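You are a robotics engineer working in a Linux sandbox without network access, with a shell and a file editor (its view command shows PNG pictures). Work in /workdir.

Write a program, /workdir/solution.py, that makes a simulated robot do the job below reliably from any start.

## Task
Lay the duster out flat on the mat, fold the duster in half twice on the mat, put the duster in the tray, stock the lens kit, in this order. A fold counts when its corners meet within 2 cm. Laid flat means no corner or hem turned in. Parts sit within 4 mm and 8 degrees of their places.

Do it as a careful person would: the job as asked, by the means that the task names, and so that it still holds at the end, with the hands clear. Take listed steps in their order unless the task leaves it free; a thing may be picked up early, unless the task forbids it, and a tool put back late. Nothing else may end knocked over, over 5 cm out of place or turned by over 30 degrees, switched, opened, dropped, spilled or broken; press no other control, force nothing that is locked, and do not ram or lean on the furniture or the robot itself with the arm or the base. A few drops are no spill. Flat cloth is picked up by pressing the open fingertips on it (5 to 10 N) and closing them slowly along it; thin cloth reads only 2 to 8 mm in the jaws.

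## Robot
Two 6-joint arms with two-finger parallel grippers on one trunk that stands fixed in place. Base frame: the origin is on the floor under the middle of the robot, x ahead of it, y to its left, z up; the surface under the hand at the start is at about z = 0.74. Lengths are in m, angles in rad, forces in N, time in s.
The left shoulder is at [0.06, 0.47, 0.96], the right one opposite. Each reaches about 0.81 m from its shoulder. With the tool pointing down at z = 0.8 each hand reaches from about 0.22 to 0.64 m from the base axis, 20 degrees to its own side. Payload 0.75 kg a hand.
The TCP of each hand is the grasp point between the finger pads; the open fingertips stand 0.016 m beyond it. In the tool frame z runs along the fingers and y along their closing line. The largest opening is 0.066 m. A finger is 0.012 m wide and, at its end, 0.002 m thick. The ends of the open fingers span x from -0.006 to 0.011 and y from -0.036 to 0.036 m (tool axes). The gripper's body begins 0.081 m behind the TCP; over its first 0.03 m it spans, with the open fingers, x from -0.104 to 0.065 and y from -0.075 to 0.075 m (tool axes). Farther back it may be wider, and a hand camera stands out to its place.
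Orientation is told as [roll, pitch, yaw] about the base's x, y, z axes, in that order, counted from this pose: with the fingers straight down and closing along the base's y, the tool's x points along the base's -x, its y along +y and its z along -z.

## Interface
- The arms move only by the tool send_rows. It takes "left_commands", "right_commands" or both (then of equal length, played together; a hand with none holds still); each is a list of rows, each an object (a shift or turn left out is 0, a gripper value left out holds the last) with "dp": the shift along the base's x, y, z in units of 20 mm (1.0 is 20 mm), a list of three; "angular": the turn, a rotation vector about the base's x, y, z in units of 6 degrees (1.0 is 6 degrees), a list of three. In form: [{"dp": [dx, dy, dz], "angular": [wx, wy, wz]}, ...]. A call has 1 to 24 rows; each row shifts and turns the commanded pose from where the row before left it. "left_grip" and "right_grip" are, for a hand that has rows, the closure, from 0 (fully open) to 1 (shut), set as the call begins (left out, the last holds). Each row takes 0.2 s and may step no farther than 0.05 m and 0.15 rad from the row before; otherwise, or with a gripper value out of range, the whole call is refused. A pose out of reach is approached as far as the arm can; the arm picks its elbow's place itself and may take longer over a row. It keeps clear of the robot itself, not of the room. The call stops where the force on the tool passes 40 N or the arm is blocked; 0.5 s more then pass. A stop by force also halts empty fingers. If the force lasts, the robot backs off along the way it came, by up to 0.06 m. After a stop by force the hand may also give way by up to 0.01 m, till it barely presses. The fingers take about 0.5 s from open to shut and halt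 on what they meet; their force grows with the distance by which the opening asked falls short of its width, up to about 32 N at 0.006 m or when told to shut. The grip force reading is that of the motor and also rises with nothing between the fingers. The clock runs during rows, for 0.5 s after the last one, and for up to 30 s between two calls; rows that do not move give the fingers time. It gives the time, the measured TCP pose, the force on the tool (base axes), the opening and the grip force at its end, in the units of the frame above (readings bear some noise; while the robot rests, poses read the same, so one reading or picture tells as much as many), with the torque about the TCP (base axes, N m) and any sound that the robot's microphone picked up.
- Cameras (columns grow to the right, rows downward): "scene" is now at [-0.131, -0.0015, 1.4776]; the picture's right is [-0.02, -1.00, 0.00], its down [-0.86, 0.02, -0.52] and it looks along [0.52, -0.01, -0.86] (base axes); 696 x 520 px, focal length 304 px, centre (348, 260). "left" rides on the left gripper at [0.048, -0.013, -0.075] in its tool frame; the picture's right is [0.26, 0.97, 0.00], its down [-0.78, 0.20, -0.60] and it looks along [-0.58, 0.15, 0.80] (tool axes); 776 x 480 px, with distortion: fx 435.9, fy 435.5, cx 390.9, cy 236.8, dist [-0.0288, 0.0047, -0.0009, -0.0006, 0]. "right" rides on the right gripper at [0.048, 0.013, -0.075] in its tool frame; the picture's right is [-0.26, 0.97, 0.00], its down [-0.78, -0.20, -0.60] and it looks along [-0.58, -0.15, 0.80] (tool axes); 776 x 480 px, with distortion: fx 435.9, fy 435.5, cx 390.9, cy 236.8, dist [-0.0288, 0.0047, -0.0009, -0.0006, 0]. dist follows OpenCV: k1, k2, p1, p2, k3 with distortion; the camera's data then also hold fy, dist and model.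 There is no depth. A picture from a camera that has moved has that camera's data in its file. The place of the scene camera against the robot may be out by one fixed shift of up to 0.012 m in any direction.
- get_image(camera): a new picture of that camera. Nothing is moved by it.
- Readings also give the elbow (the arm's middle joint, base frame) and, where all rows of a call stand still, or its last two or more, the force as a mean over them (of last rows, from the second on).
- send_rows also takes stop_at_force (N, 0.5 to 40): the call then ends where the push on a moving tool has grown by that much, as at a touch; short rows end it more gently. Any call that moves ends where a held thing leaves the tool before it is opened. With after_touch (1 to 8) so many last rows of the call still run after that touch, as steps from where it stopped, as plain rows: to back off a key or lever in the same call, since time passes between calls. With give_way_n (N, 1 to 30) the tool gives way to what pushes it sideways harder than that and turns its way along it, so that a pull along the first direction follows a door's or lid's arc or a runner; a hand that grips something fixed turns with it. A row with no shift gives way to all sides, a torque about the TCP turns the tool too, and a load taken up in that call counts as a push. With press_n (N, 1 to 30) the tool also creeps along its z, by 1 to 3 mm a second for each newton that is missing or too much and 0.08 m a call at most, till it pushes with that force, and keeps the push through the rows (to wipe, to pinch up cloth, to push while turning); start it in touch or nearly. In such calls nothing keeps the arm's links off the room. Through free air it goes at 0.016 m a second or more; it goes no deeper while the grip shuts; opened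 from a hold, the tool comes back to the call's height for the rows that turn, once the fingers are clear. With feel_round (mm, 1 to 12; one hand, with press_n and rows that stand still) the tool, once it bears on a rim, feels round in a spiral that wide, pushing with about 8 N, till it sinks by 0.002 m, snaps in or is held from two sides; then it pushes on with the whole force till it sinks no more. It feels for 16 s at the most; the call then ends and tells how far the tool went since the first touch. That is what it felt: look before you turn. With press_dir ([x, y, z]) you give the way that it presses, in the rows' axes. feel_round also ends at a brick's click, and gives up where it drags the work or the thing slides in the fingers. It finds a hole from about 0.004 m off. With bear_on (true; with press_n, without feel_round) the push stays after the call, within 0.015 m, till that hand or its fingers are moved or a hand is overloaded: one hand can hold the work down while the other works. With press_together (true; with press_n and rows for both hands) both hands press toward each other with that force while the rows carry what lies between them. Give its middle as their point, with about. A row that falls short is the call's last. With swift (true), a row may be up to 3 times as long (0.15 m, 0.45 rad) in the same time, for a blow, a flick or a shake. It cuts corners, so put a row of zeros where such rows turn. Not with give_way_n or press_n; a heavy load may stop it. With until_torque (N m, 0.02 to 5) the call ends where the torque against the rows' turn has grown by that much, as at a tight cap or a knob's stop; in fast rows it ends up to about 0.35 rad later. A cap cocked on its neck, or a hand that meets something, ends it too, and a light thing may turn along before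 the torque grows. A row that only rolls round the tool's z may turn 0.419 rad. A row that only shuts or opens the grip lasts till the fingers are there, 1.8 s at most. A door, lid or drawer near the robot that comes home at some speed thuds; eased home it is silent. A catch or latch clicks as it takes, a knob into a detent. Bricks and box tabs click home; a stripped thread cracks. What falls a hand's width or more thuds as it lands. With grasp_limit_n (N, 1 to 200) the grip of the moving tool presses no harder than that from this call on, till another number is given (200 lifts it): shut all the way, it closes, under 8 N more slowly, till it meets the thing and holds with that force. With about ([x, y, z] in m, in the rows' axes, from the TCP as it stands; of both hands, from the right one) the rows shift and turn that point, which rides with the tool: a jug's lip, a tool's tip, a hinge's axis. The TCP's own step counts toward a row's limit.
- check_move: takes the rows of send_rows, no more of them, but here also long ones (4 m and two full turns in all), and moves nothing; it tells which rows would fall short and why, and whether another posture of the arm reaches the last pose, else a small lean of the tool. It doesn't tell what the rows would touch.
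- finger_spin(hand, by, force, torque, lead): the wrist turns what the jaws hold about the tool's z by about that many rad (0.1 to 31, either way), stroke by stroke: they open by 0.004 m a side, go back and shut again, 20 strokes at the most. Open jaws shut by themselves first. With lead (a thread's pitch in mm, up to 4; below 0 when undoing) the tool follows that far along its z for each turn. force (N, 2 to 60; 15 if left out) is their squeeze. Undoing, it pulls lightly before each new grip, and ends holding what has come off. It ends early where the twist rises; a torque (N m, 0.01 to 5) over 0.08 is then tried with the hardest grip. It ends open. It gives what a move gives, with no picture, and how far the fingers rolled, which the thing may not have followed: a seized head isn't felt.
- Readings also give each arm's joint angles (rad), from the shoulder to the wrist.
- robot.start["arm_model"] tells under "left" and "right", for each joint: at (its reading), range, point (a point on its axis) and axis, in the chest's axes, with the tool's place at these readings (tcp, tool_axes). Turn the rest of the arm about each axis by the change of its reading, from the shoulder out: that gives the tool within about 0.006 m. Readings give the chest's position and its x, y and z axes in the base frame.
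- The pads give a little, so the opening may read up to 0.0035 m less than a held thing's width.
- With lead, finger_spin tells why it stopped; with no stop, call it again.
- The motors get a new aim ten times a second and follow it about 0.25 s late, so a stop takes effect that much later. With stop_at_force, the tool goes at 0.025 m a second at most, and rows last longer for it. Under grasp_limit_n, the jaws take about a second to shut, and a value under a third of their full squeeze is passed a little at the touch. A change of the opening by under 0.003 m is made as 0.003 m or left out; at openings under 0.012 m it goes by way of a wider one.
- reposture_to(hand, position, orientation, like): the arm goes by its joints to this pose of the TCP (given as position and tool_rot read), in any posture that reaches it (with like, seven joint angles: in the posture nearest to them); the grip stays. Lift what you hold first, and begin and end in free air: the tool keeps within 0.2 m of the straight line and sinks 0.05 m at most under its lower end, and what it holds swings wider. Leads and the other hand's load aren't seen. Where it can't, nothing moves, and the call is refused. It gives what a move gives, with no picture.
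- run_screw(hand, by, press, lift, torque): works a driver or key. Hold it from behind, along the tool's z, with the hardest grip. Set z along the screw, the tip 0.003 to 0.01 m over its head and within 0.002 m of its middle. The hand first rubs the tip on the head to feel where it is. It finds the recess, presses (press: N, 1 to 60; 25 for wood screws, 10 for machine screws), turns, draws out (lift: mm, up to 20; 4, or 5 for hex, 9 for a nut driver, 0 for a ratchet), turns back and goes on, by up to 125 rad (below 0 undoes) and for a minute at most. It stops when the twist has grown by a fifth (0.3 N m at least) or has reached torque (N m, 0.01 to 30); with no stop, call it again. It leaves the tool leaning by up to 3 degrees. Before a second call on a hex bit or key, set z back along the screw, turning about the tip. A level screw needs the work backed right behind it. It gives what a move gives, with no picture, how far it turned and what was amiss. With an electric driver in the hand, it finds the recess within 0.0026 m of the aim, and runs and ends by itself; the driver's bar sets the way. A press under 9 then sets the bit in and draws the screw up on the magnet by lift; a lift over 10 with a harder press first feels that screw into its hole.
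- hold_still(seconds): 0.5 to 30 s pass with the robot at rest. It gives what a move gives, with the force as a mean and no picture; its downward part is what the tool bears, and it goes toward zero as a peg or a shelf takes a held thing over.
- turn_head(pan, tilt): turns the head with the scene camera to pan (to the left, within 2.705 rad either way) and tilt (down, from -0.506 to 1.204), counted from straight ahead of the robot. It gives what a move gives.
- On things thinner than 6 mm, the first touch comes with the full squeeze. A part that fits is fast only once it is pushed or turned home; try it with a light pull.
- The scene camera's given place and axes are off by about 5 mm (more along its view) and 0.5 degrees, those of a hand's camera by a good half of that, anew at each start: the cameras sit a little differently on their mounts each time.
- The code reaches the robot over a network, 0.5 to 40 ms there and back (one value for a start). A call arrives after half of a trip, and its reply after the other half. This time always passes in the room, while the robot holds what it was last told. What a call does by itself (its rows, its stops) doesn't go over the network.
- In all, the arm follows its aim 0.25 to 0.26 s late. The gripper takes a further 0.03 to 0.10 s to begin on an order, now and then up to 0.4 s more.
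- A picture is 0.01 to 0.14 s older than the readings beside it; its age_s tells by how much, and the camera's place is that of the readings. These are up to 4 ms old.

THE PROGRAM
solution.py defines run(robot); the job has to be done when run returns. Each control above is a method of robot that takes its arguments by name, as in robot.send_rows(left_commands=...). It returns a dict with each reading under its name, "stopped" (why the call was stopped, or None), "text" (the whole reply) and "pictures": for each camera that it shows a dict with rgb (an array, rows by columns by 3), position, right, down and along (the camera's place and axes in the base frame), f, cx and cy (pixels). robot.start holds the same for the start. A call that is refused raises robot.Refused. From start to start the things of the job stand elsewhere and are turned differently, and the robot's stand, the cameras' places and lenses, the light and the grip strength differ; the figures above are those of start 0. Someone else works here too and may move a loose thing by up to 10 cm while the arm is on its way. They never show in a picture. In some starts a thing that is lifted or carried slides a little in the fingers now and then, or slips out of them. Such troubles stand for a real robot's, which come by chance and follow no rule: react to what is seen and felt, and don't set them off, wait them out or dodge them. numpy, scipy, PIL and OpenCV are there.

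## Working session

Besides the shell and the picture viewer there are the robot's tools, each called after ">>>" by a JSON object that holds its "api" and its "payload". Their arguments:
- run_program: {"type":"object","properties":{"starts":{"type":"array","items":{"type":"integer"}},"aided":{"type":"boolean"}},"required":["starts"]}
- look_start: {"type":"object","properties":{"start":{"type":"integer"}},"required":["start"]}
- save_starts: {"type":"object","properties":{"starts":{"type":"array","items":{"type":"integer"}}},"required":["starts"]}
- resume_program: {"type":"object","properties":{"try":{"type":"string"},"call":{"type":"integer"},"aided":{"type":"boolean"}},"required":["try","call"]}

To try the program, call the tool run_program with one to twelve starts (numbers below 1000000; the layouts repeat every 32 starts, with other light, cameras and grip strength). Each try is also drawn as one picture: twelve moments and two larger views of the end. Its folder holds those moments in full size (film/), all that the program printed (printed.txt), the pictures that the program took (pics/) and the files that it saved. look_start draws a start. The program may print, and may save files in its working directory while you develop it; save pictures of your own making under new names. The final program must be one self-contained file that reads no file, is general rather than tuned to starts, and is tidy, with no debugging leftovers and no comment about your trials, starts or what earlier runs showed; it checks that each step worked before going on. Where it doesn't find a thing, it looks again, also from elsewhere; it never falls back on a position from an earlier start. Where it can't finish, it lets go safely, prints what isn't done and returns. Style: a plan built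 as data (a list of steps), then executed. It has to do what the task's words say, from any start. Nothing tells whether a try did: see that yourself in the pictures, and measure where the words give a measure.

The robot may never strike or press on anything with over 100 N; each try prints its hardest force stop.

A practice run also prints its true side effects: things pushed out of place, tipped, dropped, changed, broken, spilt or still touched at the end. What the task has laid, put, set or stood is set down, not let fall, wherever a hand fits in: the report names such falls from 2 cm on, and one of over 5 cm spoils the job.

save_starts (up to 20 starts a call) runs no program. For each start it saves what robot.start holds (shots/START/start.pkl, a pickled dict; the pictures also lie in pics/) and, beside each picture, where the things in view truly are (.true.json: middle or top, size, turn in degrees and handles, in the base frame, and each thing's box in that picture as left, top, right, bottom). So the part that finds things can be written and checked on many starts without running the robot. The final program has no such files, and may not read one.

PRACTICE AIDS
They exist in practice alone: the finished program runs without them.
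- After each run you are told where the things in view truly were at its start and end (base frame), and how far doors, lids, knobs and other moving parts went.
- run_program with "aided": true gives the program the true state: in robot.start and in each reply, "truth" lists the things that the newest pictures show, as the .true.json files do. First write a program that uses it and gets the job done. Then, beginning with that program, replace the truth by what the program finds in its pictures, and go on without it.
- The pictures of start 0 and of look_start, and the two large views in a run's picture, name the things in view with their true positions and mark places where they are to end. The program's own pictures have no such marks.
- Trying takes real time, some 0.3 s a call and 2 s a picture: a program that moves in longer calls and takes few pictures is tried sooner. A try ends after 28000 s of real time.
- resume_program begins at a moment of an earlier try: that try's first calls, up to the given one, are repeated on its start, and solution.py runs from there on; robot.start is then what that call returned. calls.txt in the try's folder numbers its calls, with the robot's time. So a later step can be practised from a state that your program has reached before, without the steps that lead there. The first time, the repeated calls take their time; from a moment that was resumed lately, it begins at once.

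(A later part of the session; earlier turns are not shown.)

View /workdir/pics/a.png

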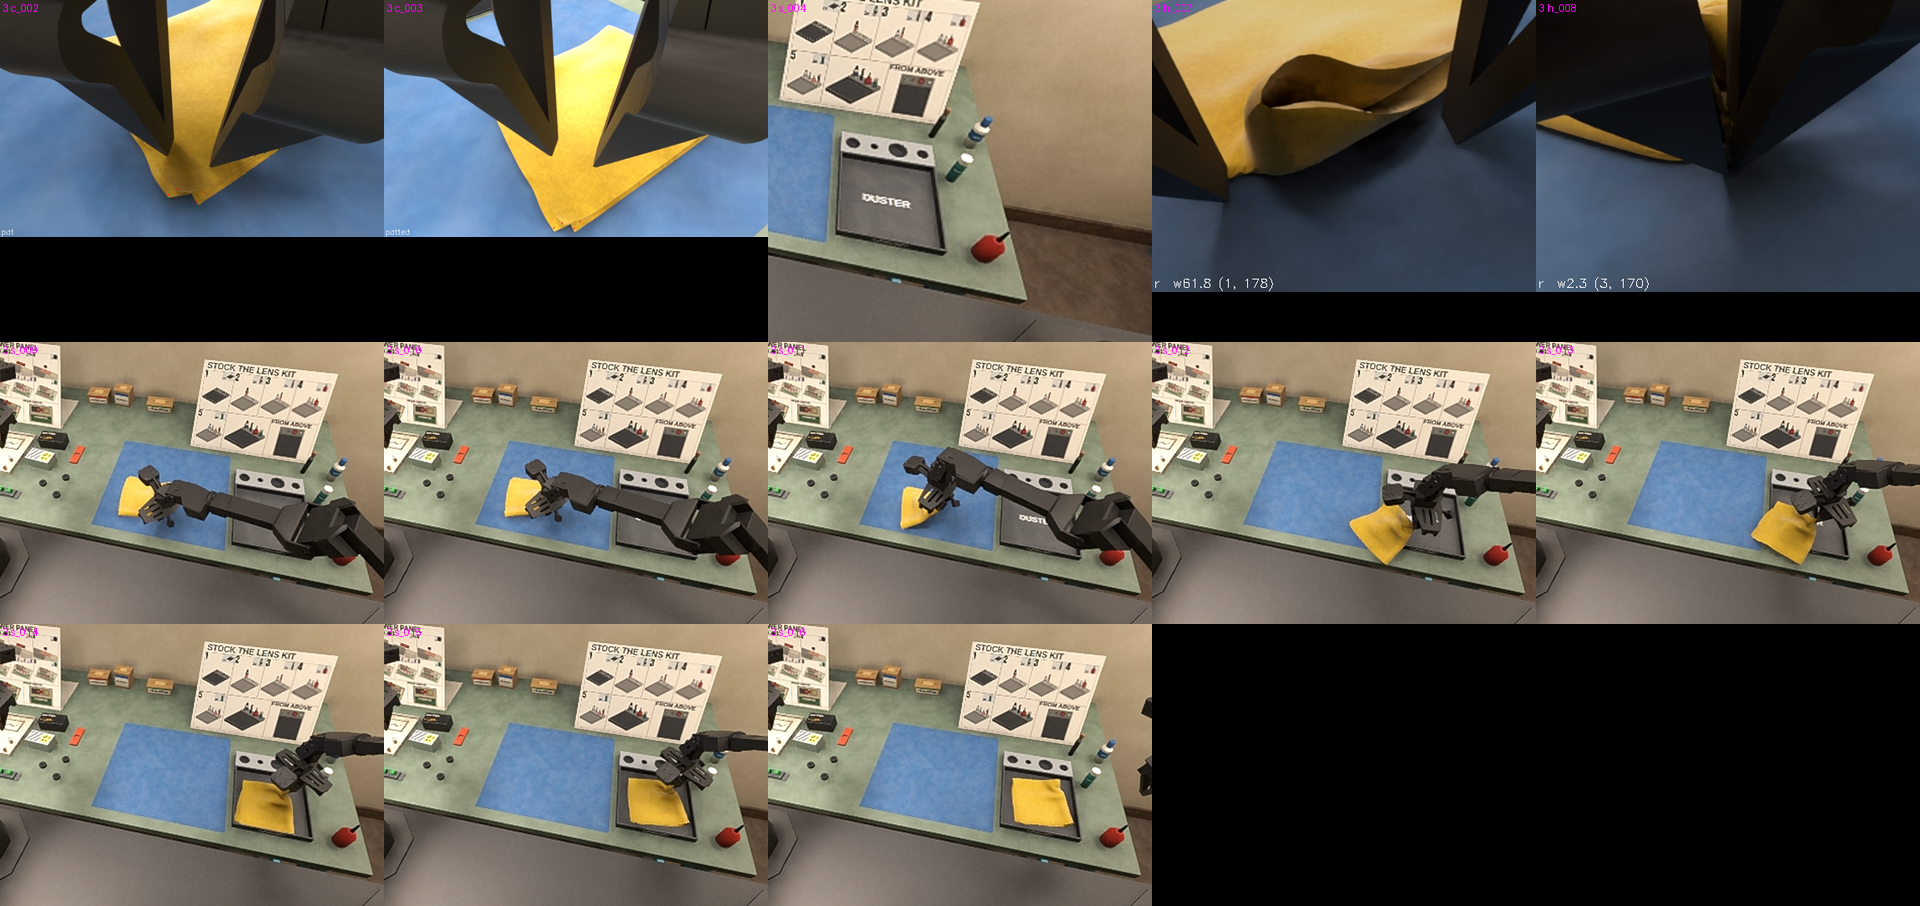

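```bash
cd /workdir; wc -l src/*.py; cat build.sh; cat src/05_dev.py; cat src/90_plan.py; cat src/85_tray.py; cat dev/h3.py
```

```text
    83 src/05_dev.py
   135 src/10_geometry.py
   161 src/20_pictures.py
    54 src/25_fitting.py
   201 src/30_arms.py
   279 src/40_pinch.py
   439 src/50_spread.py
   221 src/60_fold.py
   175 src/75_kitsight.py
   250 src/80_kit.py
    47 src/85_tray.py
    58 src/90_plan.py
  2103 total
#!/bin/bash
# usage: build.sh [extra files] : development build
cd /workdir; cat src/05_dev.py src/[1-9]*.py "$@" > solution.py; echo; echo 'run = dev(run)' >> solution.py; python3 -m py_compile solution.py && echo built
import time, pickle, traceback
import numpy as np, cv2
_T0=time.time(); _log=open('log.txt','w'); _N=[0]; TRUTH={}; _calls=[0]; MAXCALLS=[150]
def _f(x):
    if isinstance(x,np.ndarray): return np.round(x,3).tolist()
    if isinstance(x,(float,np.floating)): return round(float(x),4)
    if isinstance(x,(list,tuple)): return [_f(y) for y in x]
    if isinstance(x,dict): return {k:_f(y) for k,y in x.items()}
    return x
def log(*a): print(*[_f(x) for x in a],file=_log,flush=True)
def show(rig,hands):
    L=rig.state
    log('  >',_calls[0],L['time'],*[f"{h[0]} {_f(rig.pose(h)[:3])} {rig.pose(h)[3:].round().astype(int).tolist()} F{L[h+'_contact_force']} w{L[h+'_width']}/{L[h+'_grip_force']}" for h in hands],(L['stopped'] or '')[:100],'SHORT '+L['text'][L['text'].find('short by')-90:][:160].replace('\n',' ') if 'short by' in L['text'] else '')
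def save(name,rgb,marks=(),text='',scale=1):
    im=cv2.resize(np.ascontiguousarray(rgb),None,fx=scale,fy=scale,interpolation=cv2.INTER_CUBIC)
    for i,m in enumerate(marks):
        if np.abs(m).max()<1e4: cv2.drawMarker(im,tuple(int(round((v+0.5)*scale)) for v in m),[(255,0,255),(0,255,0),(255,0,0),(0,255,255)][i%4],0,9,1)
    if im.shape[:2]==(480,776): im=np.ascontiguousarray(im[::-1,::-1])
    cv2.putText(im,text,(2,im.shape[0]-6),0,0.5,(255,255,255))
    _N[0]+=1; cv2.imwrite(f'{name}_{_N[0]:03d}.png',im[...,::-1]); log('  pic',f'{name}_{_N[0]:03d}',text,'rt',round(time.time()-_T0))
def dump(name,obj): pickle.dump(obj,open(f'{name}_{_N[0]:03d}_{_calls[0]}.pkl','wb'))
class Spy:
    def __init__(s,r): s._r=r; s.start=r.start; s.Refused=r.Refused; s._t(r.start)
    def _t(s,o):
        for t in o.get('truth') or []: TRUTH[t['name']+('2' if t['name']=='tray' and 'top' in t else '')]=t
    def __getattr__(s,k):
        def f(**kw):
            _calls[0]+=1; assert _calls[0]<MAXCALLS[0],'too many calls'; o=getattr(s._r,k)(**kw); s._t(o); return o
        return f
def dev(fn):
    def run(robot):
        try: fn(Spy(robot))
        except Exception: log(traceback.format_exc()); print('EXC')
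    return run
def own(): return np.array(TRUTH['duster']['own_corners']) if 'duster' in TRUTH else np.zeros((0,3))
def off_corner(p):
    c=own()
    if not len(c): return None
    d=np.linalg.norm(c[:,:len(p)]-p,axis=1); return (int(d.argmin()),round(d.min()*1000))
def hp(rig,h,text=''):
    v=rig.look(h); p,a=rig.tool(h); w=rig.width(h)/2; im=v.rgb.copy()
    for c in own(): cv2.drawMarker(im,tuple(int(x) for x in np.clip(v.project(c),-999,999)),(255,0,0),0,9,1)
    save('h',np.ascontiguousarray(im[::-1,::-1][130:480,160:620]),text=f"{h[0]} {text} w{rig.width(h)*1000:.1f} {off_corner(rig.tips(h))}")
def vp(view,chart,text,marks=()):
    im=chart.rgb.copy(); t=TRUTH.get('duster')
    for i,c in enumerate(own()): cv2.circle(im,tuple(int(round(x)) for x in chart.pixels(view.on_plane(view.project(c)))),2,(255,0,0),-1)
    log('TOP',text,t and (t['own_corners'],t['lies_open'],t['top_z']))
    save('v',im,[chart.pixels(m) for m in marks],f"{text} {t and t['lies_open']}")
def _dots(v,pts,im,col):
    for q in v.project(np.array(pts)): cv2.circle(im,tuple(np.clip(q,-999,1999).round().astype(int).tolist()),1,col,-1)
def kp(v,p,foot,axis,text):
    im=(255*(v.rgb/255.)**0.7).astype(np.uint8); front,side,d,h=[a[0] for a in facing(v,foot[None],axis[None])]
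    z,r,sl,_=p.slices(0.004).T; g=np.arccos(np.clip((r+sl*(h-z))/d,-1,1))
    pts=[foot+zz*axis+rr*(np.cos(a)*front+np.sin(a)*side) for sg in (1,-1) for zz,rr,a in zip(z,r,sg*g)]
    pts+=[foot+zz*axis+rr*(np.cos(a)*front+np.sin(a)*side) for zz,rr in [(0,p.radius)]+[(b[0],b[2]) for b in p.bands] for a in np.linspace(-1.1,1.1,7)]
    _dots(v,pts,im,(0,255,0)); save('k',im,text=text); log('KP',p.name,text)
def kr(v,rack,text):
    im=v.rgb.copy(); _dots(v,placed(rack_edges(0),rack)[0],im,(255,0,255)); save('k',im,text=text); log('KR',rack,text)
def true_gap(p):
    if p.name not in TRUTH or 'tray' not in TRUTH: return None
    tr=TRUTH['tray']; yaw=tr['yaw']+90; r0=np.r_[np.array(tr['centre'][:2])+0.108*towards(yaw),RACK_TOP,yaw]; t=TRUTH[p.name]
    return ((hole_of(p,r0)-np.r_[t['centre'][:2],t['foot_top_z'][0]])*1000).round(),t['tilt']
def sv(rig,t=''): save('s',rig.look('scene').rgb[120:400,200:580],scale=1.5,text=t)
def spread_of():
    c=own()
    if not len(c): return None
    return (np.linalg.norm(c[:,None,:2]-c[:,:2],axis=2).max()*1000).round(), ((c-[*c[0,:2],TABLE])*1000).round().astype(int).tolist()
def gaps():
    c=own()
    if not len(c): return None
    d=np.linalg.norm(c[:,None,:2]-c[:,:2],axis=2); return (np.sort(d,axis=1)[:,1:].max(0)*1000).round().tolist(), TRUTH['duster']['lies_open'], TRUTH['duster']['top_z']
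def sv2(rig,t=''): save('s',rig.look('scene').rgb[0:360,170:530],text=t)
def closeups(rig,sh):
    c=sh.corners[0]; out=[]
    for yaw,tilt in [(-90,10),(-125,25)]:
        v=look_closely(rig,{'left':c-[0.01,0.01]},{'left':(yaw,tilt)})['left']; out.append((v.rgb,v.position,v.axes,v.lens,v.distortion))
        im=v.rgb.copy(); _dots(v,own(),im,(255,0,0)); save('c',im,text=f'{yaw} {gaps()}')
    dump('close',(out,own(),sh.corners))
def cp(rig,h,text,pts=()):
    v=rig.look(h); im=v.rgb.copy()
    if len(own()): _dots(v,own(),im,(255,0,0))
    if len(pts): _dots(v,pts,im,(255,0,255))
    save('c',im,text=text); dump('cp',(v.rgb,v.position,v.axes,v.lens,v.distortion,text,rig.tips('left'),rig.tips('right'),own())); return v


# ---------------------------------------------------------------- the job

@dataclass
class Step:
    """A step of the job; check tells whether it has worked, and begun is the step to go back to if it is spoilt."""
    name: str
    act: callable
    check: callable
    begun: int


def make_plan():
    plan = [Step("lay the duster out flat", spread, lies_flat, 0),
            Step("fold the duster once", fold_once, lies_doubled, 0),
            Step("fold the duster again", fold_twice, lies_quartered, 0),
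            Step("put the duster in the tray", put_in_tray, lies_in_tray, 0)]
    for part in KIT:
        plan.append(Step(f"stock the {part.name}", partial(stock, part=part), partial(is_stocked, part=part), len(plan)))
    return plan


def succeeds(rig, action, mat):
    try:
        return action(rig, mat) not in (False,)
    except (Failed, rig.robot.Refused) as trouble:
        print(trouble)
        log("TROUBLE", _calls[0], str(trouble)[:300])  #D
        return False


def execute(rig, mat, plan):
    """Work through the plan; returns the steps that are not done."""
    index, setbacks = 0, 0
    while index < len(plan) and setbacks < 6:
        step = plan[index]
        log("STEP", step.name, rig.state["time"], _calls[0])  #D
        if succeeds(rig, step.act, mat) and succeeds(rig, step.check, mat):
            log("DONE", step.name, rig.state["time"], _calls[0], gaps())  #D
            if index + 1 == STOP_AFTER: return []  #D
            if index + 1 == CYCLE: index = -1  #D
            index += 1
            continue
        log("FAILED", step.name, rig.state["time"], _calls[0], gaps())  #D
        setbacks += 1
        if setbacks > SETBACKS: return plan[index:]  #D
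        if index > step.begun and (hands_holding(rig) or not succeeds(rig, plan[index - 1].check, mat)):
            index = step.begun
    return plan[index:]


def run(robot):
    rig = Rig(robot)
    mat = survey(rig)
    log("CAL", mat.tolist(), {k: v.round(5).tolist() for k, v in rig.errors.items()}); pickle.dump((mat, rig.errors), open("cal.pkl", "wb"))  #D
    for step in execute(rig, mat, make_plan()):
        print("not done:", step.name)


# ---------------------------------------------------------------- putting the duster in the tray

BAY, BAY_HALF = np.array([-0.140, 0.0]), 0.103
INTO_BAY = [(-0.08, 0.04, 0.805, 95), (-0.04, -0.008, 0.80, 120), (0.02, -0.036, 0.79, 135), (0.061, -0.053, 0.757, 135)]


def rack_seen(rig, mat):
    for again in (False, True):
        rack = take_stock(rig, mat, [], again)[0]
        if rack is not None:
            return rack
    raise Failed("the tray was not found")


def put_in_tray(rig, mat):
    """Draw the folded duster over the tray's rim by the corner where its creases meet, which binds all layers."""
    rack = rack_seen(rig, mat)
    sheet = sheet_seen(rig, mat, "twice")
    inward = unit(sheet.corners[0] - sheet.corners[2])
    reach = wrist_for("right", sheet.corners[2] + 0.025 * inward, heading(inward), 0)
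    if reach is None:
        raise Failed("the duster is out of reach")
    wrists = {"right": reach[1:]}
    for depth in (0.016, 0.02, 0.024):
        corner = corner_in(look_closely(rig, {"right": sheet.corners[2]}, wrists)["right"], sheet.corners[2], -inward)
        touch_down(rig, {"right": corner + depth * inward}, wrists, 0.04, {"right": (0.004, 0.004)})
        if not shut_on(rig, RIGHT):
            break
    require_hold(rig, RIGHT)
    log("TAKEN", gaps())  #D
    start = rig.tips("right")[:2]
    poses = [tips_at(start - 0.007 * inward, 0.785, *reach[1:]), tips_at(start - [0.02, 0.05], 0.80, reach[1] + 20)]
    poses += [tips_at(placed(BAY + [[x, y]], rack)[0, 0], z, rack[3] + yaw) for x, y, z, yaw in INTO_BAY]
    rig.move({"right": poses}, step=0.015)
    rig.move({"right": poses[-1]})
    let_go(rig, RIGHT, 0.02)


def lies_in_tray(rig, mat):
    rack = rack_seen(rig, mat)
    middle = placed(BAY[None], rack)[0, 0, :2]
    outline = duster_outline(rig, middle, "in tray?")
    offsets = (outline - middle) @ np.c_[towards(rack[3]), towards(rack[3] + 90)]
    log("INTRAY", np.abs(offsets).max(0), area_of(outline), gaps())  #D
    return np.abs(offsets).max() < BAY_HALF + 0.02 and 0.018 < area_of(outline) < 0.031
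MAXCALLS[0]=200
def rel():
    c=own(); return ((c-c[0])*1000).round().astype(int).tolist()[1:], c[0], gaps()
def pat(rig,c):
    p=c-[0.022,0.022]
    rig.move({'left':[tips_at(p,TABLE+h,-135,10,-45) for h in (0.08,0.03)]},grip={'left':0.02})
    rig.settle({'left':tips_at(p,TABLE+0.02,-135,10,-45)},0.003)
    rig.stay(LEFT,rows=10,press_n=3,press_dir=[0,0,-1]); cp(rig,'left','pat'); log('R pat',rig.tips('left'),rel())
    rig.shift({'left':0.06*UP}); cp(rig,'left','patted'); log('R patted',rel())
def run(robot):
    rig,mat=resumed(robot)
    sheet=sheet_seen(rig,mat); log('R start',rel()); pat(rig,sheet.corners[0])
    rack = rack_seen(rig, mat)
    sheet = sheet_seen(rig, mat, "twice")
    inward = unit(sheet.corners[0] - sheet.corners[2])
    reach = wrist_for("right", sheet.corners[2] + 0.025 * inward, heading(inward), 0)
    wrists = {"right": reach[1:]}
    corner = corner_in(look_closely(rig, {"right": sheet.corners[2]}, wrists)["right"], sheet.corners[2], -inward)
    touch_down(rig, {"right": corner + 0.015 * inward}, wrists, 0.062, {"right": (0.003, 0.004)})
    shut_on(rig, RIGHT); log('R taken',rig.width('right'),rel()); sv(rig)
    start = rig.tips("right")[:2]
    poses = [tips_at(start - 0.007 * inward, 0.785, *reach[1:]), tips_at(start - [0.02, 0.05], 0.80, reach[1] + 20)]
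    poses += [tips_at(placed(BAY + [[x, y]], rack)[0, 0], z, rack[3] + yaw) for x, y, z, yaw in INTO_BAY]
    for p in poses:
        rig.move({"right": p}, step=0.015); sv(rig); log('R drag',rel())
    rig.move({"right": poses[-1]})
    let_go(rig, RIGHT, 0.02); rig.park(); sv(rig); log('R final',rel())
```

```bash
cd /workdir; cat src/60_fold.py
```

```text
# ---------------------------------------------------------------- folding

FOLD_OPENING, WIDE_OPENING = 0.046, 0.056


def look_closely(rig, points, wrists):
    """A picture from each hand of its point on the table."""
    rig.rise(points, 0.83)
    rig.move({hand: viewpoint(point, TABLE + 0.02, *wrists[hand]) for hand, point in points.items()},
             grip=dict.fromkeys(points, FULL_OPENING))
    rig.stay(points)
    return {hand: rig.look(hand) for hand in points}


def corner_in(view, point, outward):
    """The cloth's outermost place near a point."""
    chart = view.from_above(point - 0.02 * unit(outward), 0.04, 0.0005, TABLE + 0.002)
    places = chart.places(pixels_of(largest(opened(duster_mask(chart.rgb), 3))))
    if len(places) < 200:
        raise Failed("the duster is not where it was")
    corner = places[np.argsort(places @ outward)[-6:]].mean(0)
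    save("p", chart.rgb, chart.pixels(np.array([point, corner])), f"{off_corner(corner)}"); log("CORNER", point, corner, ((corner - own()[off_corner(corner)[0], :2]) * 1000).round(1))  #D
    return corner


def side_middles(rig, sheet, wrists):
    """The middles of the sheet's left and right side, each from its hand's close looks at the ends."""
    ends = {hand: [] for hand in HANDS}
    for picks in ({"left": 0, "right": 2}, {"left": 3, "right": 1}):
        views = look_closely(rig, {hand: sheet.corners[i] for hand, i in picks.items()}, wrists)
        for hand, i in picks.items():
            outward = sum(unit(sheet.corners[i] - sheet.corners[(i + step) % 4]) for step in (-1, 1))
            ends[hand].append(corner_in(views[hand], sheet.corners[i], outward))
    return {hand: np.mean(ends[hand], axis=0) for hand in HANDS}


def border_in(view, point, outward, z=TABLE + 0.001):
    """Where the cloth ends, on a line through a point near its border."""
    line = point + np.arange(-0.035, 0.035, 0.0003)[:, None] * outward
    cloth = sample(duster_mask(view.rgb), view.project(np.c_[line, np.full(len(line), z)]))
    ends = [i for i in np.flatnonzero(cloth[:-20]) if not cloth[i + 1:i + 21].any() and cloth[max(0, i - 20):i + 1].mean() > 0.5]
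    if not ends:
        raise Failed("the duster's edge is not where it was")
    return min(line[ends], key=lambda end: norm(end - point))


def heading_across(sheet):
    return heading(np.sum(sheet.corners * [[1], [-1], [-1], [1]], axis=0))


def side_spots(rig, sheet, wrists):
    """The places on the sheet's left and right border that lie halfway along them."""
    middles = side_middles(rig, sheet, wrists)
    views = look_closely(rig, middles, wrists)
    return {hand: border_in(views[hand], middles[hand], SIDE_OF[hand] * towards(heading_across(sheet))) for hand in HANDS}


def require_hold(rig, hands=HANDS):
    if not all(holding(rig, hand) for hand in hands):
        raise Failed("the duster slipped")


def wrist_at_right(point, along, least_tilt):
    """How the right hand reaches a border that runs square to along: its yaw and tilt, and the added depth."""
    reach = wrist_for("right", point, along, 25, least_tilt, margin=0.01)
    if reach is None:
        raise Failed("the duster is out of reach")
    log("WRIST", point, along, reach)  #D
    return reach[1:], 0.4 * FOLD_OPENING * abs(np.sin(np.radians(reach[1] - along)))


def crest_poses(right, along, width, z, wrists, lean=(0, 0)):
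    """Poses with the fingertips on a level line that starts at the right hand; wrists are (turn, tilt) against it."""
    return {hand: leant(tips_at(right + width * towards(along) * (hand == "left"), z, along + wrists[hand][0],
                                wrists[hand][1], along), np.array(lean)) for hand in HANDS}


def follow(rig, stations, **options):
    rig.move({hand: [station[hand] for station in stations] for hand in HANDS}, **options)
    require_hold(rig)


def trail_doubled(rig, width, end, wrists):
    """Lift the held crest till the cloth hangs free, turn it to run ahead, and trail it down to the right."""
    run = 0.175
    right, begun = rig.tips("right")[:2], heading(rig.tips("left") - rig.tips("right"))
    stations = [crest_poses(right + share * (end + [0, run] - right), (1 - share) * begun, width, 0.92, wrists)
                for share in np.linspace(0, 1, 7)]
    follow(rig, stations, step=0.025)
    rig.settle(stations[-1], 0.003)
    rig.look("scene"); log("R hung", own(), span(rig), width, [rig.pose(h)[3:].round() for h in HANDS])  #D
    course = [(1, 0.145, 0), (0.78, 0.118, 0.25), (0.52, 0.075, 0.6), (0.3, 0.035, 0.9), (0.14, 0.012, 1), (0, 0.01, 1)]
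    stations = [crest_poses(end + [0, share * run], 0, width, TABLE + height, wrists, (0, 20 * lean))
                for share, height, lean in course]
    follow(rig, stations[:-1], step=0.015)
    for _ in range(2):
        follow(rig, stations[-1:], step=0.01)
    rig.look("scene"); log("R down", _calls[0], own(), span(rig), rig.tips("left"), rig.tips("right"), [rig.pose(h)[3:].round() for h in HANDS])  #D


def fold_once(rig, mat):
    """Lift the duster by its middle and lay it down doubled. The right hand keeps the near end of the crease."""
    sheet = sheet_seen(rig, mat, "before")
    log("R flat", own())  #D
    along = heading_across(sheet)
    right, deeper = wrist_at_right(sheet.corners[1:3].mean(0) + 0.015 * towards(along), along, 11)
    wrists, inward = {"left": (along, 10), "right": right}, {"left": -towards(along), "right": towards(along)}
    borders = side_spots(rig, sheet, wrists)
    slack = np.clip(SIDE - norm(borders["left"] - borders["right"]) - 0.004, 0, 0.012)
    log("SLACK", slack, norm(borders["left"] - borders["right"]), borders)  #D
    borders["right"] += deeper * inward["right"]
    waiting = HANDS
    for depth, opening in [(0.011, FOLD_OPENING), (0.012, FOLD_OPENING + 0.004), (0.015, WIDE_OPENING)]:
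        touch_down(rig, {hand: borders[hand] + depth * inward[hand] for hand in waiting}, wrists, opening,
                   dict.fromkeys(HANDS, (0.003, 0.0014)))
        waiting = shut_on(rig, waiting)
        if not waiting:
            break
    require_hold(rig)
    end = np.array([max(0.285, mat[0] - MAT_HALF[0] - 0.005) + 0.011 + deeper, max(0.09, mat[1] - MAT_HALF[1] + 0.03)])
    trail_doubled(rig, span(rig) + 0.002 + slack, end, {"left": (0, 10), "right": (right[0] - along, 5)})
    rig.stay(LEFT, grip={"left": 0.02})
    rig.shift({"left": np.array([0, -0.02, 0.012])}, step=0.01)
    rig.shift({"left": np.array([0, -0.01, 0.03])}, step=0.01, grip={"left": FULL_OPENING})


def loose_corner(rig, end):
    """Where the left hand sees the doubled duster's loose corners, at its far (1) or near (-1) end."""
    guess = rig.tips("right")[:2] + [0.147 + end * SIDE / 2, 0.14]
    view = look_closely(rig, {"left": guess}, {"left": (-90, 10)})["left"]
    im = view.rgb.copy(); _dots(view, own(), im, (255, 0, 0)); save("c", im, text=f"loose {end} {gaps()}"); dump("loose", (view.rgb, view.position, view.axes, view.lens, view.distortion, guess, end, own()))  #D
    return corner_in(view, guess, np.array([end, 1.0]))


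def lies_doubled(rig, mat):
    """Whether the outermost loose corners lie where those of one exact half would."""
    far, near = (loose_corner(rig, end) for end in (1, -1))
    log("R doubled", _calls[0], own(), gaps(), far, near, rig.tips("right"), rig.width("right"), (norm(far - near) - SIDE) * 1000, (np.array([far[1], near[1]]) - rig.tips("right")[1]) * 1000)  #D
    return holding(rig, "right")


def between_tips(point, yaw, tilt, lean, back=0.0):
    """The pose with the middle of the fingertips that far short of a point."""
    wrist = np.r_[yaw, tilt * towards(lean)]
    return np.r_[point - (FINGERTIP + back) * tool_axes(*wrist)[:, 2], wrist]


def take_loose_corners(rig, corner):
    """Stand the near edge up by the crease, and take both layers by their faces, close to their corners."""
    foot, length = at(corner, TABLE + 0.002), corner[1] - rig.tips("right")[1]
    slope, ahead, wrist = np.radians(42), towards(-48), (-68, 43, -78)
    edge, into = np.r_[np.cos(slope) * ahead, np.sin(slope)], np.r_[np.sin(slope) * ahead, -np.cos(slope)]
    for pull, along, bite in [(0.011, 0.052, 0.022), (0.016, 0.062, 0.025), (0.021, 0.07, 0.028)]:
        top = between_tips(foot + (length + pull) * edge + 0.011 * into, -30, 45, 88)
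        rig.move({"right": [(top + rig.pose("right")) / 2 + [-0.012, -0.012, 0.006, 0, 0, 0], top]}, step=0.012)
        rig.settle({"right": top}, 0.003)
        require_hold(rig, RIGHT)
        spot = foot + along * edge + bite * into + 0.002 * np.cross(edge, into)
        rig.move({"left": between_tips(spot, *wrist, 0.06)}, exact=True, grip={"left": 0.06})
        for back in (0.035, 0.0):
            rig.settle({"left": between_tips(spot, *wrist, back)}, 0.002, exact=True)
        cp(rig, "left", "at", np.linspace(foot, foot + length * edge, 12)); log("R at", _calls[0], rig.tips("left"), spot, rig.tips("right"), own())  #D
        for squeeze in (30, 200):
            rig.stay(LEFT, grip={"left": 0}, grasp_limit_n=squeeze)
        cp(rig, "left", f"shut {rig.width('left')}"); log("R shut", _calls[0], rig.width("left"), rig.width("right"), own(), span(rig))  #D
        if 0.0013 < rig.width("left") < 0.0045:
            return
        rig.stay(LEFT, grip={"left": 0.06})
        rig.move({"left": between_tips(spot, *wrist, 0.06)}, exact=True)
    raise Failed("the duster's corners were not caught")


def edge_poses(right, along, width, height, wrists):
    """Poses that hold an edge level from the right hand's place on; wrists are those for an edge that runs along y."""
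    places = {"left": right + width * towards(along), "right": np.array(right)}
    return {hand: between_tips(at(places[hand], TABLE + height), yaw + along - 90, tilt, lean + along - 90)
            for hand, (yaw, tilt, lean) in zip(HANDS, wrists)}


def fold_twice(rig, mat):
    """Take the near end of the doubled duster, draw the far end into reach, and lay the one on the other."""
    corner, y = loose_corner(rig, -1), rig.tips("right")[1]
    length = corner[1] - y
    take_loose_corners(rig, corner)
    width, far = span(rig) - 0.004, np.array([max(0.468, mat[0] - MAT_HALF[0] + 0.168), corner[1] + 0.005])

    def carry(course):
        follow(rig, [edge_poses([far[0] - short, y], 90, width, height, (left, (right_yaw, 52, 80)))
                     for short, height, left, right_yaw in course], step=0.02, exact=True)
        rig.stay(HANDS)

    carry([(far[0] - 0.33, 0.11, (-85, 10, -80), -35), (0.228, 0.14, (-85, 10, -80), -35),
           (0.17, 0.138, (-80, 8, -90), -65), (0.13, 0.131, (-72, 8, -90), -80)])
    view = rig.look("left")
    for _ in range(2):
        far = corner_in(view, far, np.array([1.0, 1.0]))
    cp(rig, "left", "far", [at(far, TABLE)]); log("R far", _calls[0], own(), [rig.tips(h) for h in HANDS], far)  #D
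    y = far[1] - length
    carry([(0.09, 0.113, (-85, 8, -110), -95), (0.055, 0.078, (-90, 12, -140), -108)])
    end = border_in(rig.look("right"), np.array([far[0], y + 0.035]), towards(0), TABLE + 0.003)
    cp(rig, "right", "end", [at(end, TABLE)]); log("R over", _calls[0], own(), [rig.tips(h) for h in HANDS], end)  #D
    ahead, aside = towards(heading(far - end) - 90), unit(far - end)
    right = far - length * aside - 0.024 * ahead
    along = heading(width * aside - 0.013 * ahead)
    for back, height in [(0.018, 0.04), (0.008, 0.025), (0, 0.02), (0, 0.019)]:
        follow(rig, [edge_poses(right - back * ahead, along, width, height, [(-90, 32, -170), (-122, 50, 68)])],
               step=0.01, exact=True)
    for h in HANDS: cp(rig, h, f"{h} down")  #D
    log("R down", _calls[0], own(), [rig.tips(h) for h in HANDS], right, [rig.width(h) for h in HANDS])  #D
    rig.stay(HANDS, grip=dict.fromkeys(HANDS, 0.02))
    rig.shift({"left": np.array([0.025, 0, 0.02]), "right": np.array([0.005, 0, 0.03])}, step=0.008)
    rig.shift(dict.fromkeys(HANDS, 0.05 * UP))
    log("R end", _calls[0], own(), gaps())  #D


def lies_quartered(rig, mat):
    sheet = sheet_seen(rig, mat, "quartered?")
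    log("R quartered", sheet.sides, sheet.gaps, sheet.waviness, gaps()); closeups(rig, sheet)  #D
    return has_shape(sheet, mat, SIDE / 2, SIDE / 2, 0.022)
```

```bash
cd /workdir; cat src/10_geometry.py src/20_pictures.py src/25_fitting.py
```

```text
"""Spread the duster, fold it twice, lay it in the tray and stock the lens kit.

Lengths are in metres, angles in degrees, places in the base frame.  A hand's
pose is (x, y, z, yaw, lean_x, lean_y): the jaws close at right angles to the
heading yaw, and the fingers lean from straight down towards (lean_x, lean_y).
"""
from dataclasses import dataclass
from functools import partial
from itertools import permutations

import cv2
import numpy as np
from numpy.linalg import norm
from scipy.ndimage import gaussian_filter1d, minimum_filter1d
from scipy.optimize import least_squares
from scipy.spatial.transform import Rotation

HANDS, LEFT, RIGHT = ("left", "right"), ("left",), ("right",)
SIDE_OF = {"left": 1, "right": -1}
SHOULDER = {"left": np.array([0.06, 0.47, 0.96]), "right": np.array([0.06, -0.47, 0.96])}
UPPER_ARM, FOREARM, WRIST_TO_TCP = 0.3059, 0.3, 0.2
FINGERTIP, FULL_OPENING = 0.016, 0.066
PARKED = {"left": (0.25, 0.45, 1.05, -10, 10, 0), "right": (0.25, -0.33, 1.05, 30, 9, 5)}
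POSE_SCALE = np.array([1, 1, 1, 0.002, 0.002, 0.002])
UP = np.array([0.0, 0.0, 1.0])
FINGERS_DOWN = np.diag([-1.0, 1.0, -1.0])

TABLE = 0.741
MAT_HALF = np.array([0.19, 0.20])
SIDE = 0.316


class Failed(Exception):
    """A step could not be done."""


# ---------------------------------------------------------------- geometry

def unit(v):
    return np.asarray(v, float) / norm(v)


def heading(v):
    return np.degrees(np.arctan2(v[1], v[0]))


def towards(angle):
    return np.array([np.cos(np.radians(angle)), np.sin(np.radians(angle))])


def wrap(angle):
    return (angle + 180) % 360 - 180


def at(p, z):
    return np.array([p[0], p[1], z], float)


def bearing(hand, p):
    return heading((p[0] - SHOULDER[hand][0], p[1] - SHOULDER[hand][1]))


def turn(rotvec):
    return Rotation.from_rotvec(rotvec).as_matrix()


def turn_between(a, b):
    return Rotation.from_matrix(b @ a.T).as_rotvec()


def leaning(lean_x, lean_y):
    return turn(np.radians([lean_y, -lean_x, 0]))


def tool_axes(yaw, lean_x, lean_y):
    return leaning(lean_x, lean_y) @ turn(UP * np.radians(yaw)) @ FINGERS_DOWN


def lowest_edge(axes):
    """Where the fingertips first meet the table, from the TCP."""
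    return axes @ [np.interp(-axes[2, 0], [-0.15, 0.15], [-0.003, 0.0075]), 0, FINGERTIP]


def tips_at(p, z, yaw, tilt=0, lean=None):
    """The pose with the fingertips over p at height z, tilted towards the heading lean (or yaw)."""
    wrist = np.r_[yaw, tilt * towards(yaw if lean is None else lean)]
    return np.r_[at(p, z) - lowest_edge(tool_axes(*wrist)), wrist]


def posture(hand, p, axes):
    """Joint angles (rad) for a pose, and the tool's twist per radian of each joint."""
    shoulder, along = SHOULDER[hand], axes[:, 2]
    wrist = p - WRIST_TO_TCP * along
    span = wrist - shoulder
    length = np.clip(norm(span), 0.05, UPPER_ARM + FOREARM - 1e-4)
    outward = unit(at(span, 0))
    sideways = np.cross(UP, outward)
    lean = np.arctan2(span @ outward, span[2]) - np.arccos(
        (UPPER_ARM ** 2 + length ** 2 - FOREARM ** 2) / (2 * UPPER_ARM * length))
    bend = np.arccos((length ** 2 - UPPER_ARM ** 2 - FOREARM ** 2) / (2 * UPPER_ARM * FOREARM))
    elbow = shoulder + UPPER_ARM * (outward * np.sin(lean) + UP * np.cos(lean))
    forearm = outward * np.sin(lean + bend) + UP * np.cos(lean + bend)
    hinge = unit(np.cross(forearm, along) + 1e-9)
    angles = np.array([
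        np.arctan2(span[1], span[0]), lean, bend,
        np.arctan2(sideways @ along, np.cross(sideways, forearm) @ along),
        np.arccos(np.clip(forearm @ along, -1, 1)),
        np.arctan2(np.cross(hinge, axes[:, 1]) @ along, hinge @ axes[:, 1])])
    about = np.array([UP, sideways, sideways, forearm, hinge, along])
    levers = p - np.array([shoulder, shoulder, elbow, wrist, wrist, wrist])
    return angles, np.c_[about, np.cross(about, levers)].T


def reachable(hand, pose, least_bend=0.4):
    """Whether a pose keeps clear of joint limits, full stretch and a straight wrist."""
    angles, _ = posture(hand, np.asarray(pose[:3], float), tool_axes(*pose[3:]))
    roll = 2.7 if pose[2] > 0.9 else 1.5
    return bool(np.all(angles > [-1.7, -1.5, least_bend, -roll, 0.22, -2.85])
                and np.all(angles < [1.7, 1.37, 2.45, roll, 2.05, 2.85]))


def leant(pose, lean):
    """The pose with that much more lean, turned about the fingertips."""
    wrist = pose[3:] + np.r_[0, lean]
    return np.r_[pose[:3] + FINGERTIP * (tool_axes(*pose[3:]) - tool_axes(*wrist))[:, 2], wrist]


def within_reach(hand, pose):
    """The pose with the least added lean at which it is reachable; high up, with room to spare."""
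    outward = towards(bearing(hand, pose))
    for least_bend in (np.interp(pose[2], [0.83, 0.95], [0.4, 0.75]), 0.55, 0.4, 0.25):
        for extra in sorted(range(-40, 82, 2), key=abs):
            if reachable(hand, leant(pose, extra * outward), least_bend):
                return leant(pose, extra * outward)
    return pose


# ---------------------------------------------------------------- pictures

@dataclass
class View:
    """A picture with its camera; the columns of axes are right, down and along."""
    rgb: np.ndarray
    position: np.ndarray
    axes: np.ndarray
    lens: np.ndarray
    distortion: np.ndarray

    @classmethod
    def of(cls, picture):
        lens = [[picture["f"], 0, picture["cx"] - 0.5],
                [0, picture.get("fy", picture["f"]), picture["cy"] - 0.5], [0, 0, 1]]
        return cls(np.ascontiguousarray(picture["rgb"]), np.array(picture["position"], float),
                   np.column_stack([picture["right"], picture["down"], picture["along"]]),
                   np.array(lens, float), np.array(picture.get("dist", np.zeros(5)), float))

    def moved(self, twist, pivot):
        rotation = turn(twist[:3])
        return View(self.rgb, pivot + twist[3:] + rotation @ (self.position - pivot),
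                    rotation @ self.axes, self.lens, self.distortion)

    def in_frame(self, origin, axes):
        return View(self.rgb, (self.position - origin) @ axes, axes.T @ self.axes, self.lens, self.distortion)

    def project(self, points):
        local = (np.asarray(points, float) - self.position) @ self.axes
        depth = np.maximum(local[..., 2], 1e-4)
        x, y = local[..., 0] / depth, local[..., 1] / depth
        k1, k2, p1, p2, k3 = self.distortion
        r2 = np.minimum(x * x + y * y, 3)
        gain = 1 + r2 * (k1 + r2 * (k2 + r2 * k3))
        x, y = (x * gain + 2 * p1 * x * y + p2 * (r2 + 2 * x * x),
                y * gain + 2 * p2 * x * y + p1 * (r2 + 2 * y * y))
        return np.stack([x, y], -1) * self.lens.diagonal()[:2] + self.lens[:2, 2]

    def rays(self, pixels):
        pixels = np.asarray(pixels, float)
        flat = cv2.undistortPoints(pixels.reshape(-1, 1, 2), self.lens, self.distortion)
        return flat.reshape(pixels.shape) @ self.axes[:, :2].T + self.axes[:, 2]

    def on_plane(self, pixels, z=TABLE):
        rays = self.rays(pixels)
        return self.position + rays * (z - self.position[2]) / rays[..., 2:]

    def from_above(self, centre, half, cell, z=TABLE):
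        """The plane at height z round centre, as a map with +x up and +y to the left."""
        steps = half - (np.arange(round(2 * half / cell)) + 0.5) * cell
        grid = np.stack(np.broadcast_arrays(centre[0] + steps[:, None], centre[1] + steps, z), -1)
        pixels = np.clip(self.project(grid), -1e4, 1e4).astype(np.float32)
        return Map(cv2.remap(self.rgb, pixels[..., 0], pixels[..., 1], cv2.INTER_CUBIC),
                   np.asarray(centre[:2]) + half - cell / 2, cell)


@dataclass
class Map:
    rgb: np.ndarray
    origin: np.ndarray
    cell: float

    def places(self, pixels):
        return self.origin - np.asarray(pixels)[..., ::-1] * self.cell

    def pixels(self, places):
        return ((self.origin - np.asarray(places)[..., :2]) / self.cell)[..., ::-1]


def channels(rgb):
    return cv2.split(cv2.GaussianBlur(rgb, (0, 0), 0.8).astype(np.float32) + 1)


def grown(mask, size):
    return cv2.dilate(mask.astype(np.uint8), np.ones((size, size))) > 0


def opened(mask, size):
    return cv2.morphologyEx(mask.astype(np.uint8), cv2.MORPH_OPEN, np.ones((size, size))) > 0


def largest(mask):
    count, labels, stats, _ = cv2.connectedComponentsWithStats(mask.astype(np.uint8))
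    return labels == 1 + np.argmax(stats[1:, 4]) if count > 1 else mask


def pixels_of(mask):
    return np.argwhere(mask)[:, ::-1].astype(float)


def sample(mask, pixels):
    """The mask's values at these pixels; False outside the picture."""
    columns, rows = np.moveaxis(np.clip(np.round(pixels), -1, mask.shape[::-1]).astype(int) + 1, -1, 0)
    return np.pad(mask, 1)[rows, columns]


def duster_mask(rgb):
    r, g, b = channels(rgb)
    return (r - b > 0.30 * r) & (r > g) & (g > 0.62 * r) & (g - b > 0.2 * r) & (r > 50)


def yellower_than_walls(rgb):
    """The duster against the room, whose walls take on the camera's colour cast."""
    r, g, b = channels(rgb)
    yellow = (g - b) / (g + b + 20)
    warm = (r > 0.98 * g) & (g > 0.62 * r)
    return warm & (yellow > np.percentile(yellow[warm & (g > 45)], 35) + 0.12)


@dataclass
class Tip:
    """A convex corner of the cloth's outline."""
    point: np.ndarray
    outward: np.ndarray
    angle: float


def outline_of(chart, mask, spacing=0.002):
    """The mask's outer border as evenly spaced places."""
    contours, _ = cv2.findContours(mask.astype(np.uint8), cv2.RETR_EXTERNAL, cv2.CHAIN_APPROX_NONE)
    border = chart.places(max(contours, key=len)[:, 0])
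    border = gaussian_filter1d(border, 1.5, axis=0, mode="wrap")
    border = np.vstack([border, border[:1]])
    along = np.r_[0, np.cumsum(norm(np.diff(border, axis=0), axis=1))]
    even = np.arange(0, along[-1], spacing)
    return np.column_stack([np.interp(even, along, coordinate) for coordinate in border.T])


def tips_of(outline, arm=13, bluntest=140):
    """The corners of an outline, each measured between the points arm steps before and after it."""
    before, after = np.roll(outline, arm, 0) - outline, np.roll(outline, -arm, 0) - outline
    sense = np.sign(cv2.contourArea(outline.astype(np.float32), oriented=True))
    angles = sense * (heading(before.T) - heading(after.T)) % 360
    sharpest = minimum_filter1d(angles, arm + 1, mode="wrap")
    return [Tip(outline[i], -unit(unit(before[i]) + unit(after[i])), angles[i])
            for i in np.flatnonzero((angles == sharpest) & (angles < bluntest))]


def mat_mask(rgb):
    r, g, b = channels(rgb)
    return largest(opened((b > 1.08 * g) & (b > 1.3 * r) & (b > 50), 3))


def mat_border(rgb):
    """Pixels where the mat meets the bare table."""
    r, g, b = channels(rgb)
    mat = mat_mask(rgb)
    bare = opened((g > 1.03 * b) & (g > 0.97 * r) & (g > 60), 5)
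    border = mat & grown(~mat, 3) & grown(bare, 9) & ~grown(duster_mask(rgb), 17)
    pixels = pixels_of(border)
    return pixels[::max(1, len(pixels) // 150)]


def off_border(view, pixels, mat):
    """How far, in pixels, seen points are from the mat's outline."""
    points = view.on_plane(pixels)
    gap = np.max(np.abs(points[:, :2] - mat) - MAT_HALF, axis=1)
    sight = points - view.position
    return gap * view.lens[0, 0] * -sight[:, 2] / np.sum(sight ** 2, axis=1)


# ---------------------------------------------------------------- fitting shapes to pictures

def log_colours(view, blur=0.8):
    return np.log(cv2.GaussianBlur(view.rgb.astype(np.float32), (0, 0), blur) + 12)


def read_at(picture, view, points):
    """The picture's values where it shows these points; not a number outside it."""
    pixels = np.clip(view.project(points), -1e4, 1e4).astype(np.float32).reshape(len(points), -1, 2)
    values = cv2.remap(picture, pixels[..., 0], pixels[..., 1], cv2.INTER_LINEAR, borderValue=[np.nan] * 4)
    return values.reshape(points.shape[:-1] + picture.shape[2:])


def grid_round(centre, half, step):
    lines = [middle + np.arange(-reach, reach + pace / 2, pace) for middle, reach, pace in zip(centre, half, step)]
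    return np.stack(np.meshgrid(*lines), -1).reshape(-1, len(centre))


def fit(score, guess, spread, blurs):
    """The values near a guess that score best, and their score.

    Ever closer swarms of values are tried; score also takes the width of the edges that it is to look for.
    """
    random = np.random.default_rng(0)
    middle, scatter = np.zeros(len(guess)), np.eye(len(guess))
    for blur in np.geomspace(*blurs, 14):
        tries = random.multivariate_normal(middle, scatter, 300)
        scores = score(guess + tries * spread, blur) - 0.004 * np.sum(tries ** 2, axis=1)
        best = tries[np.argsort(-scores)[:40]]
        scatter = 0.3 * scatter + 0.7 * (best - middle).T @ (best - middle) / len(best)
        middle = best.mean(0)
    found = guess + middle * spread
    return found, score(found[None], blurs[1])[0]


FINGER_EDGES = [((0.0146, 0.045, -0.0135), (0.0075, 0.0353, 0.0165), (1, 0, 0.6)),
                ((0.0075, 0.0333, 0.0165), (-0.0023, 0.0333, 0.0165), (0, -1, 0)),
                ((-0.0023, 0.0333, 0.0165), (-0.0076, 0.0333, -0.0135), (0, -1, 0))]


def camera_offset(views):
    """How far a hand's camera sits from its given place, by the open fingers in views in the tool's frame."""
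    light = np.max([log_colours(view).mean(2) for view in views], axis=0)
    points = np.vstack([np.linspace(start, end, 13)[1:-1] for start, end, _ in FINGER_EDGES])
    outward = np.repeat([way for _, _, way in FINGER_EDGES], 11, axis=0)
    points, outward = (np.vstack([one, one * [1, -1, 1]]) for one in (points, outward))

    def score(offsets, blur):
        outside, inside = (read_at(light, views[0], points - offsets[:, None] + way * blur * outward) for way in (1, -1))
        return np.nan_to_num((outside - inside) / (np.abs(outside - inside) + 0.3)).mean(1)

    return fit(score, np.zeros(3), np.full(3, 0.004), (0.003, 0.0003))[0]
```

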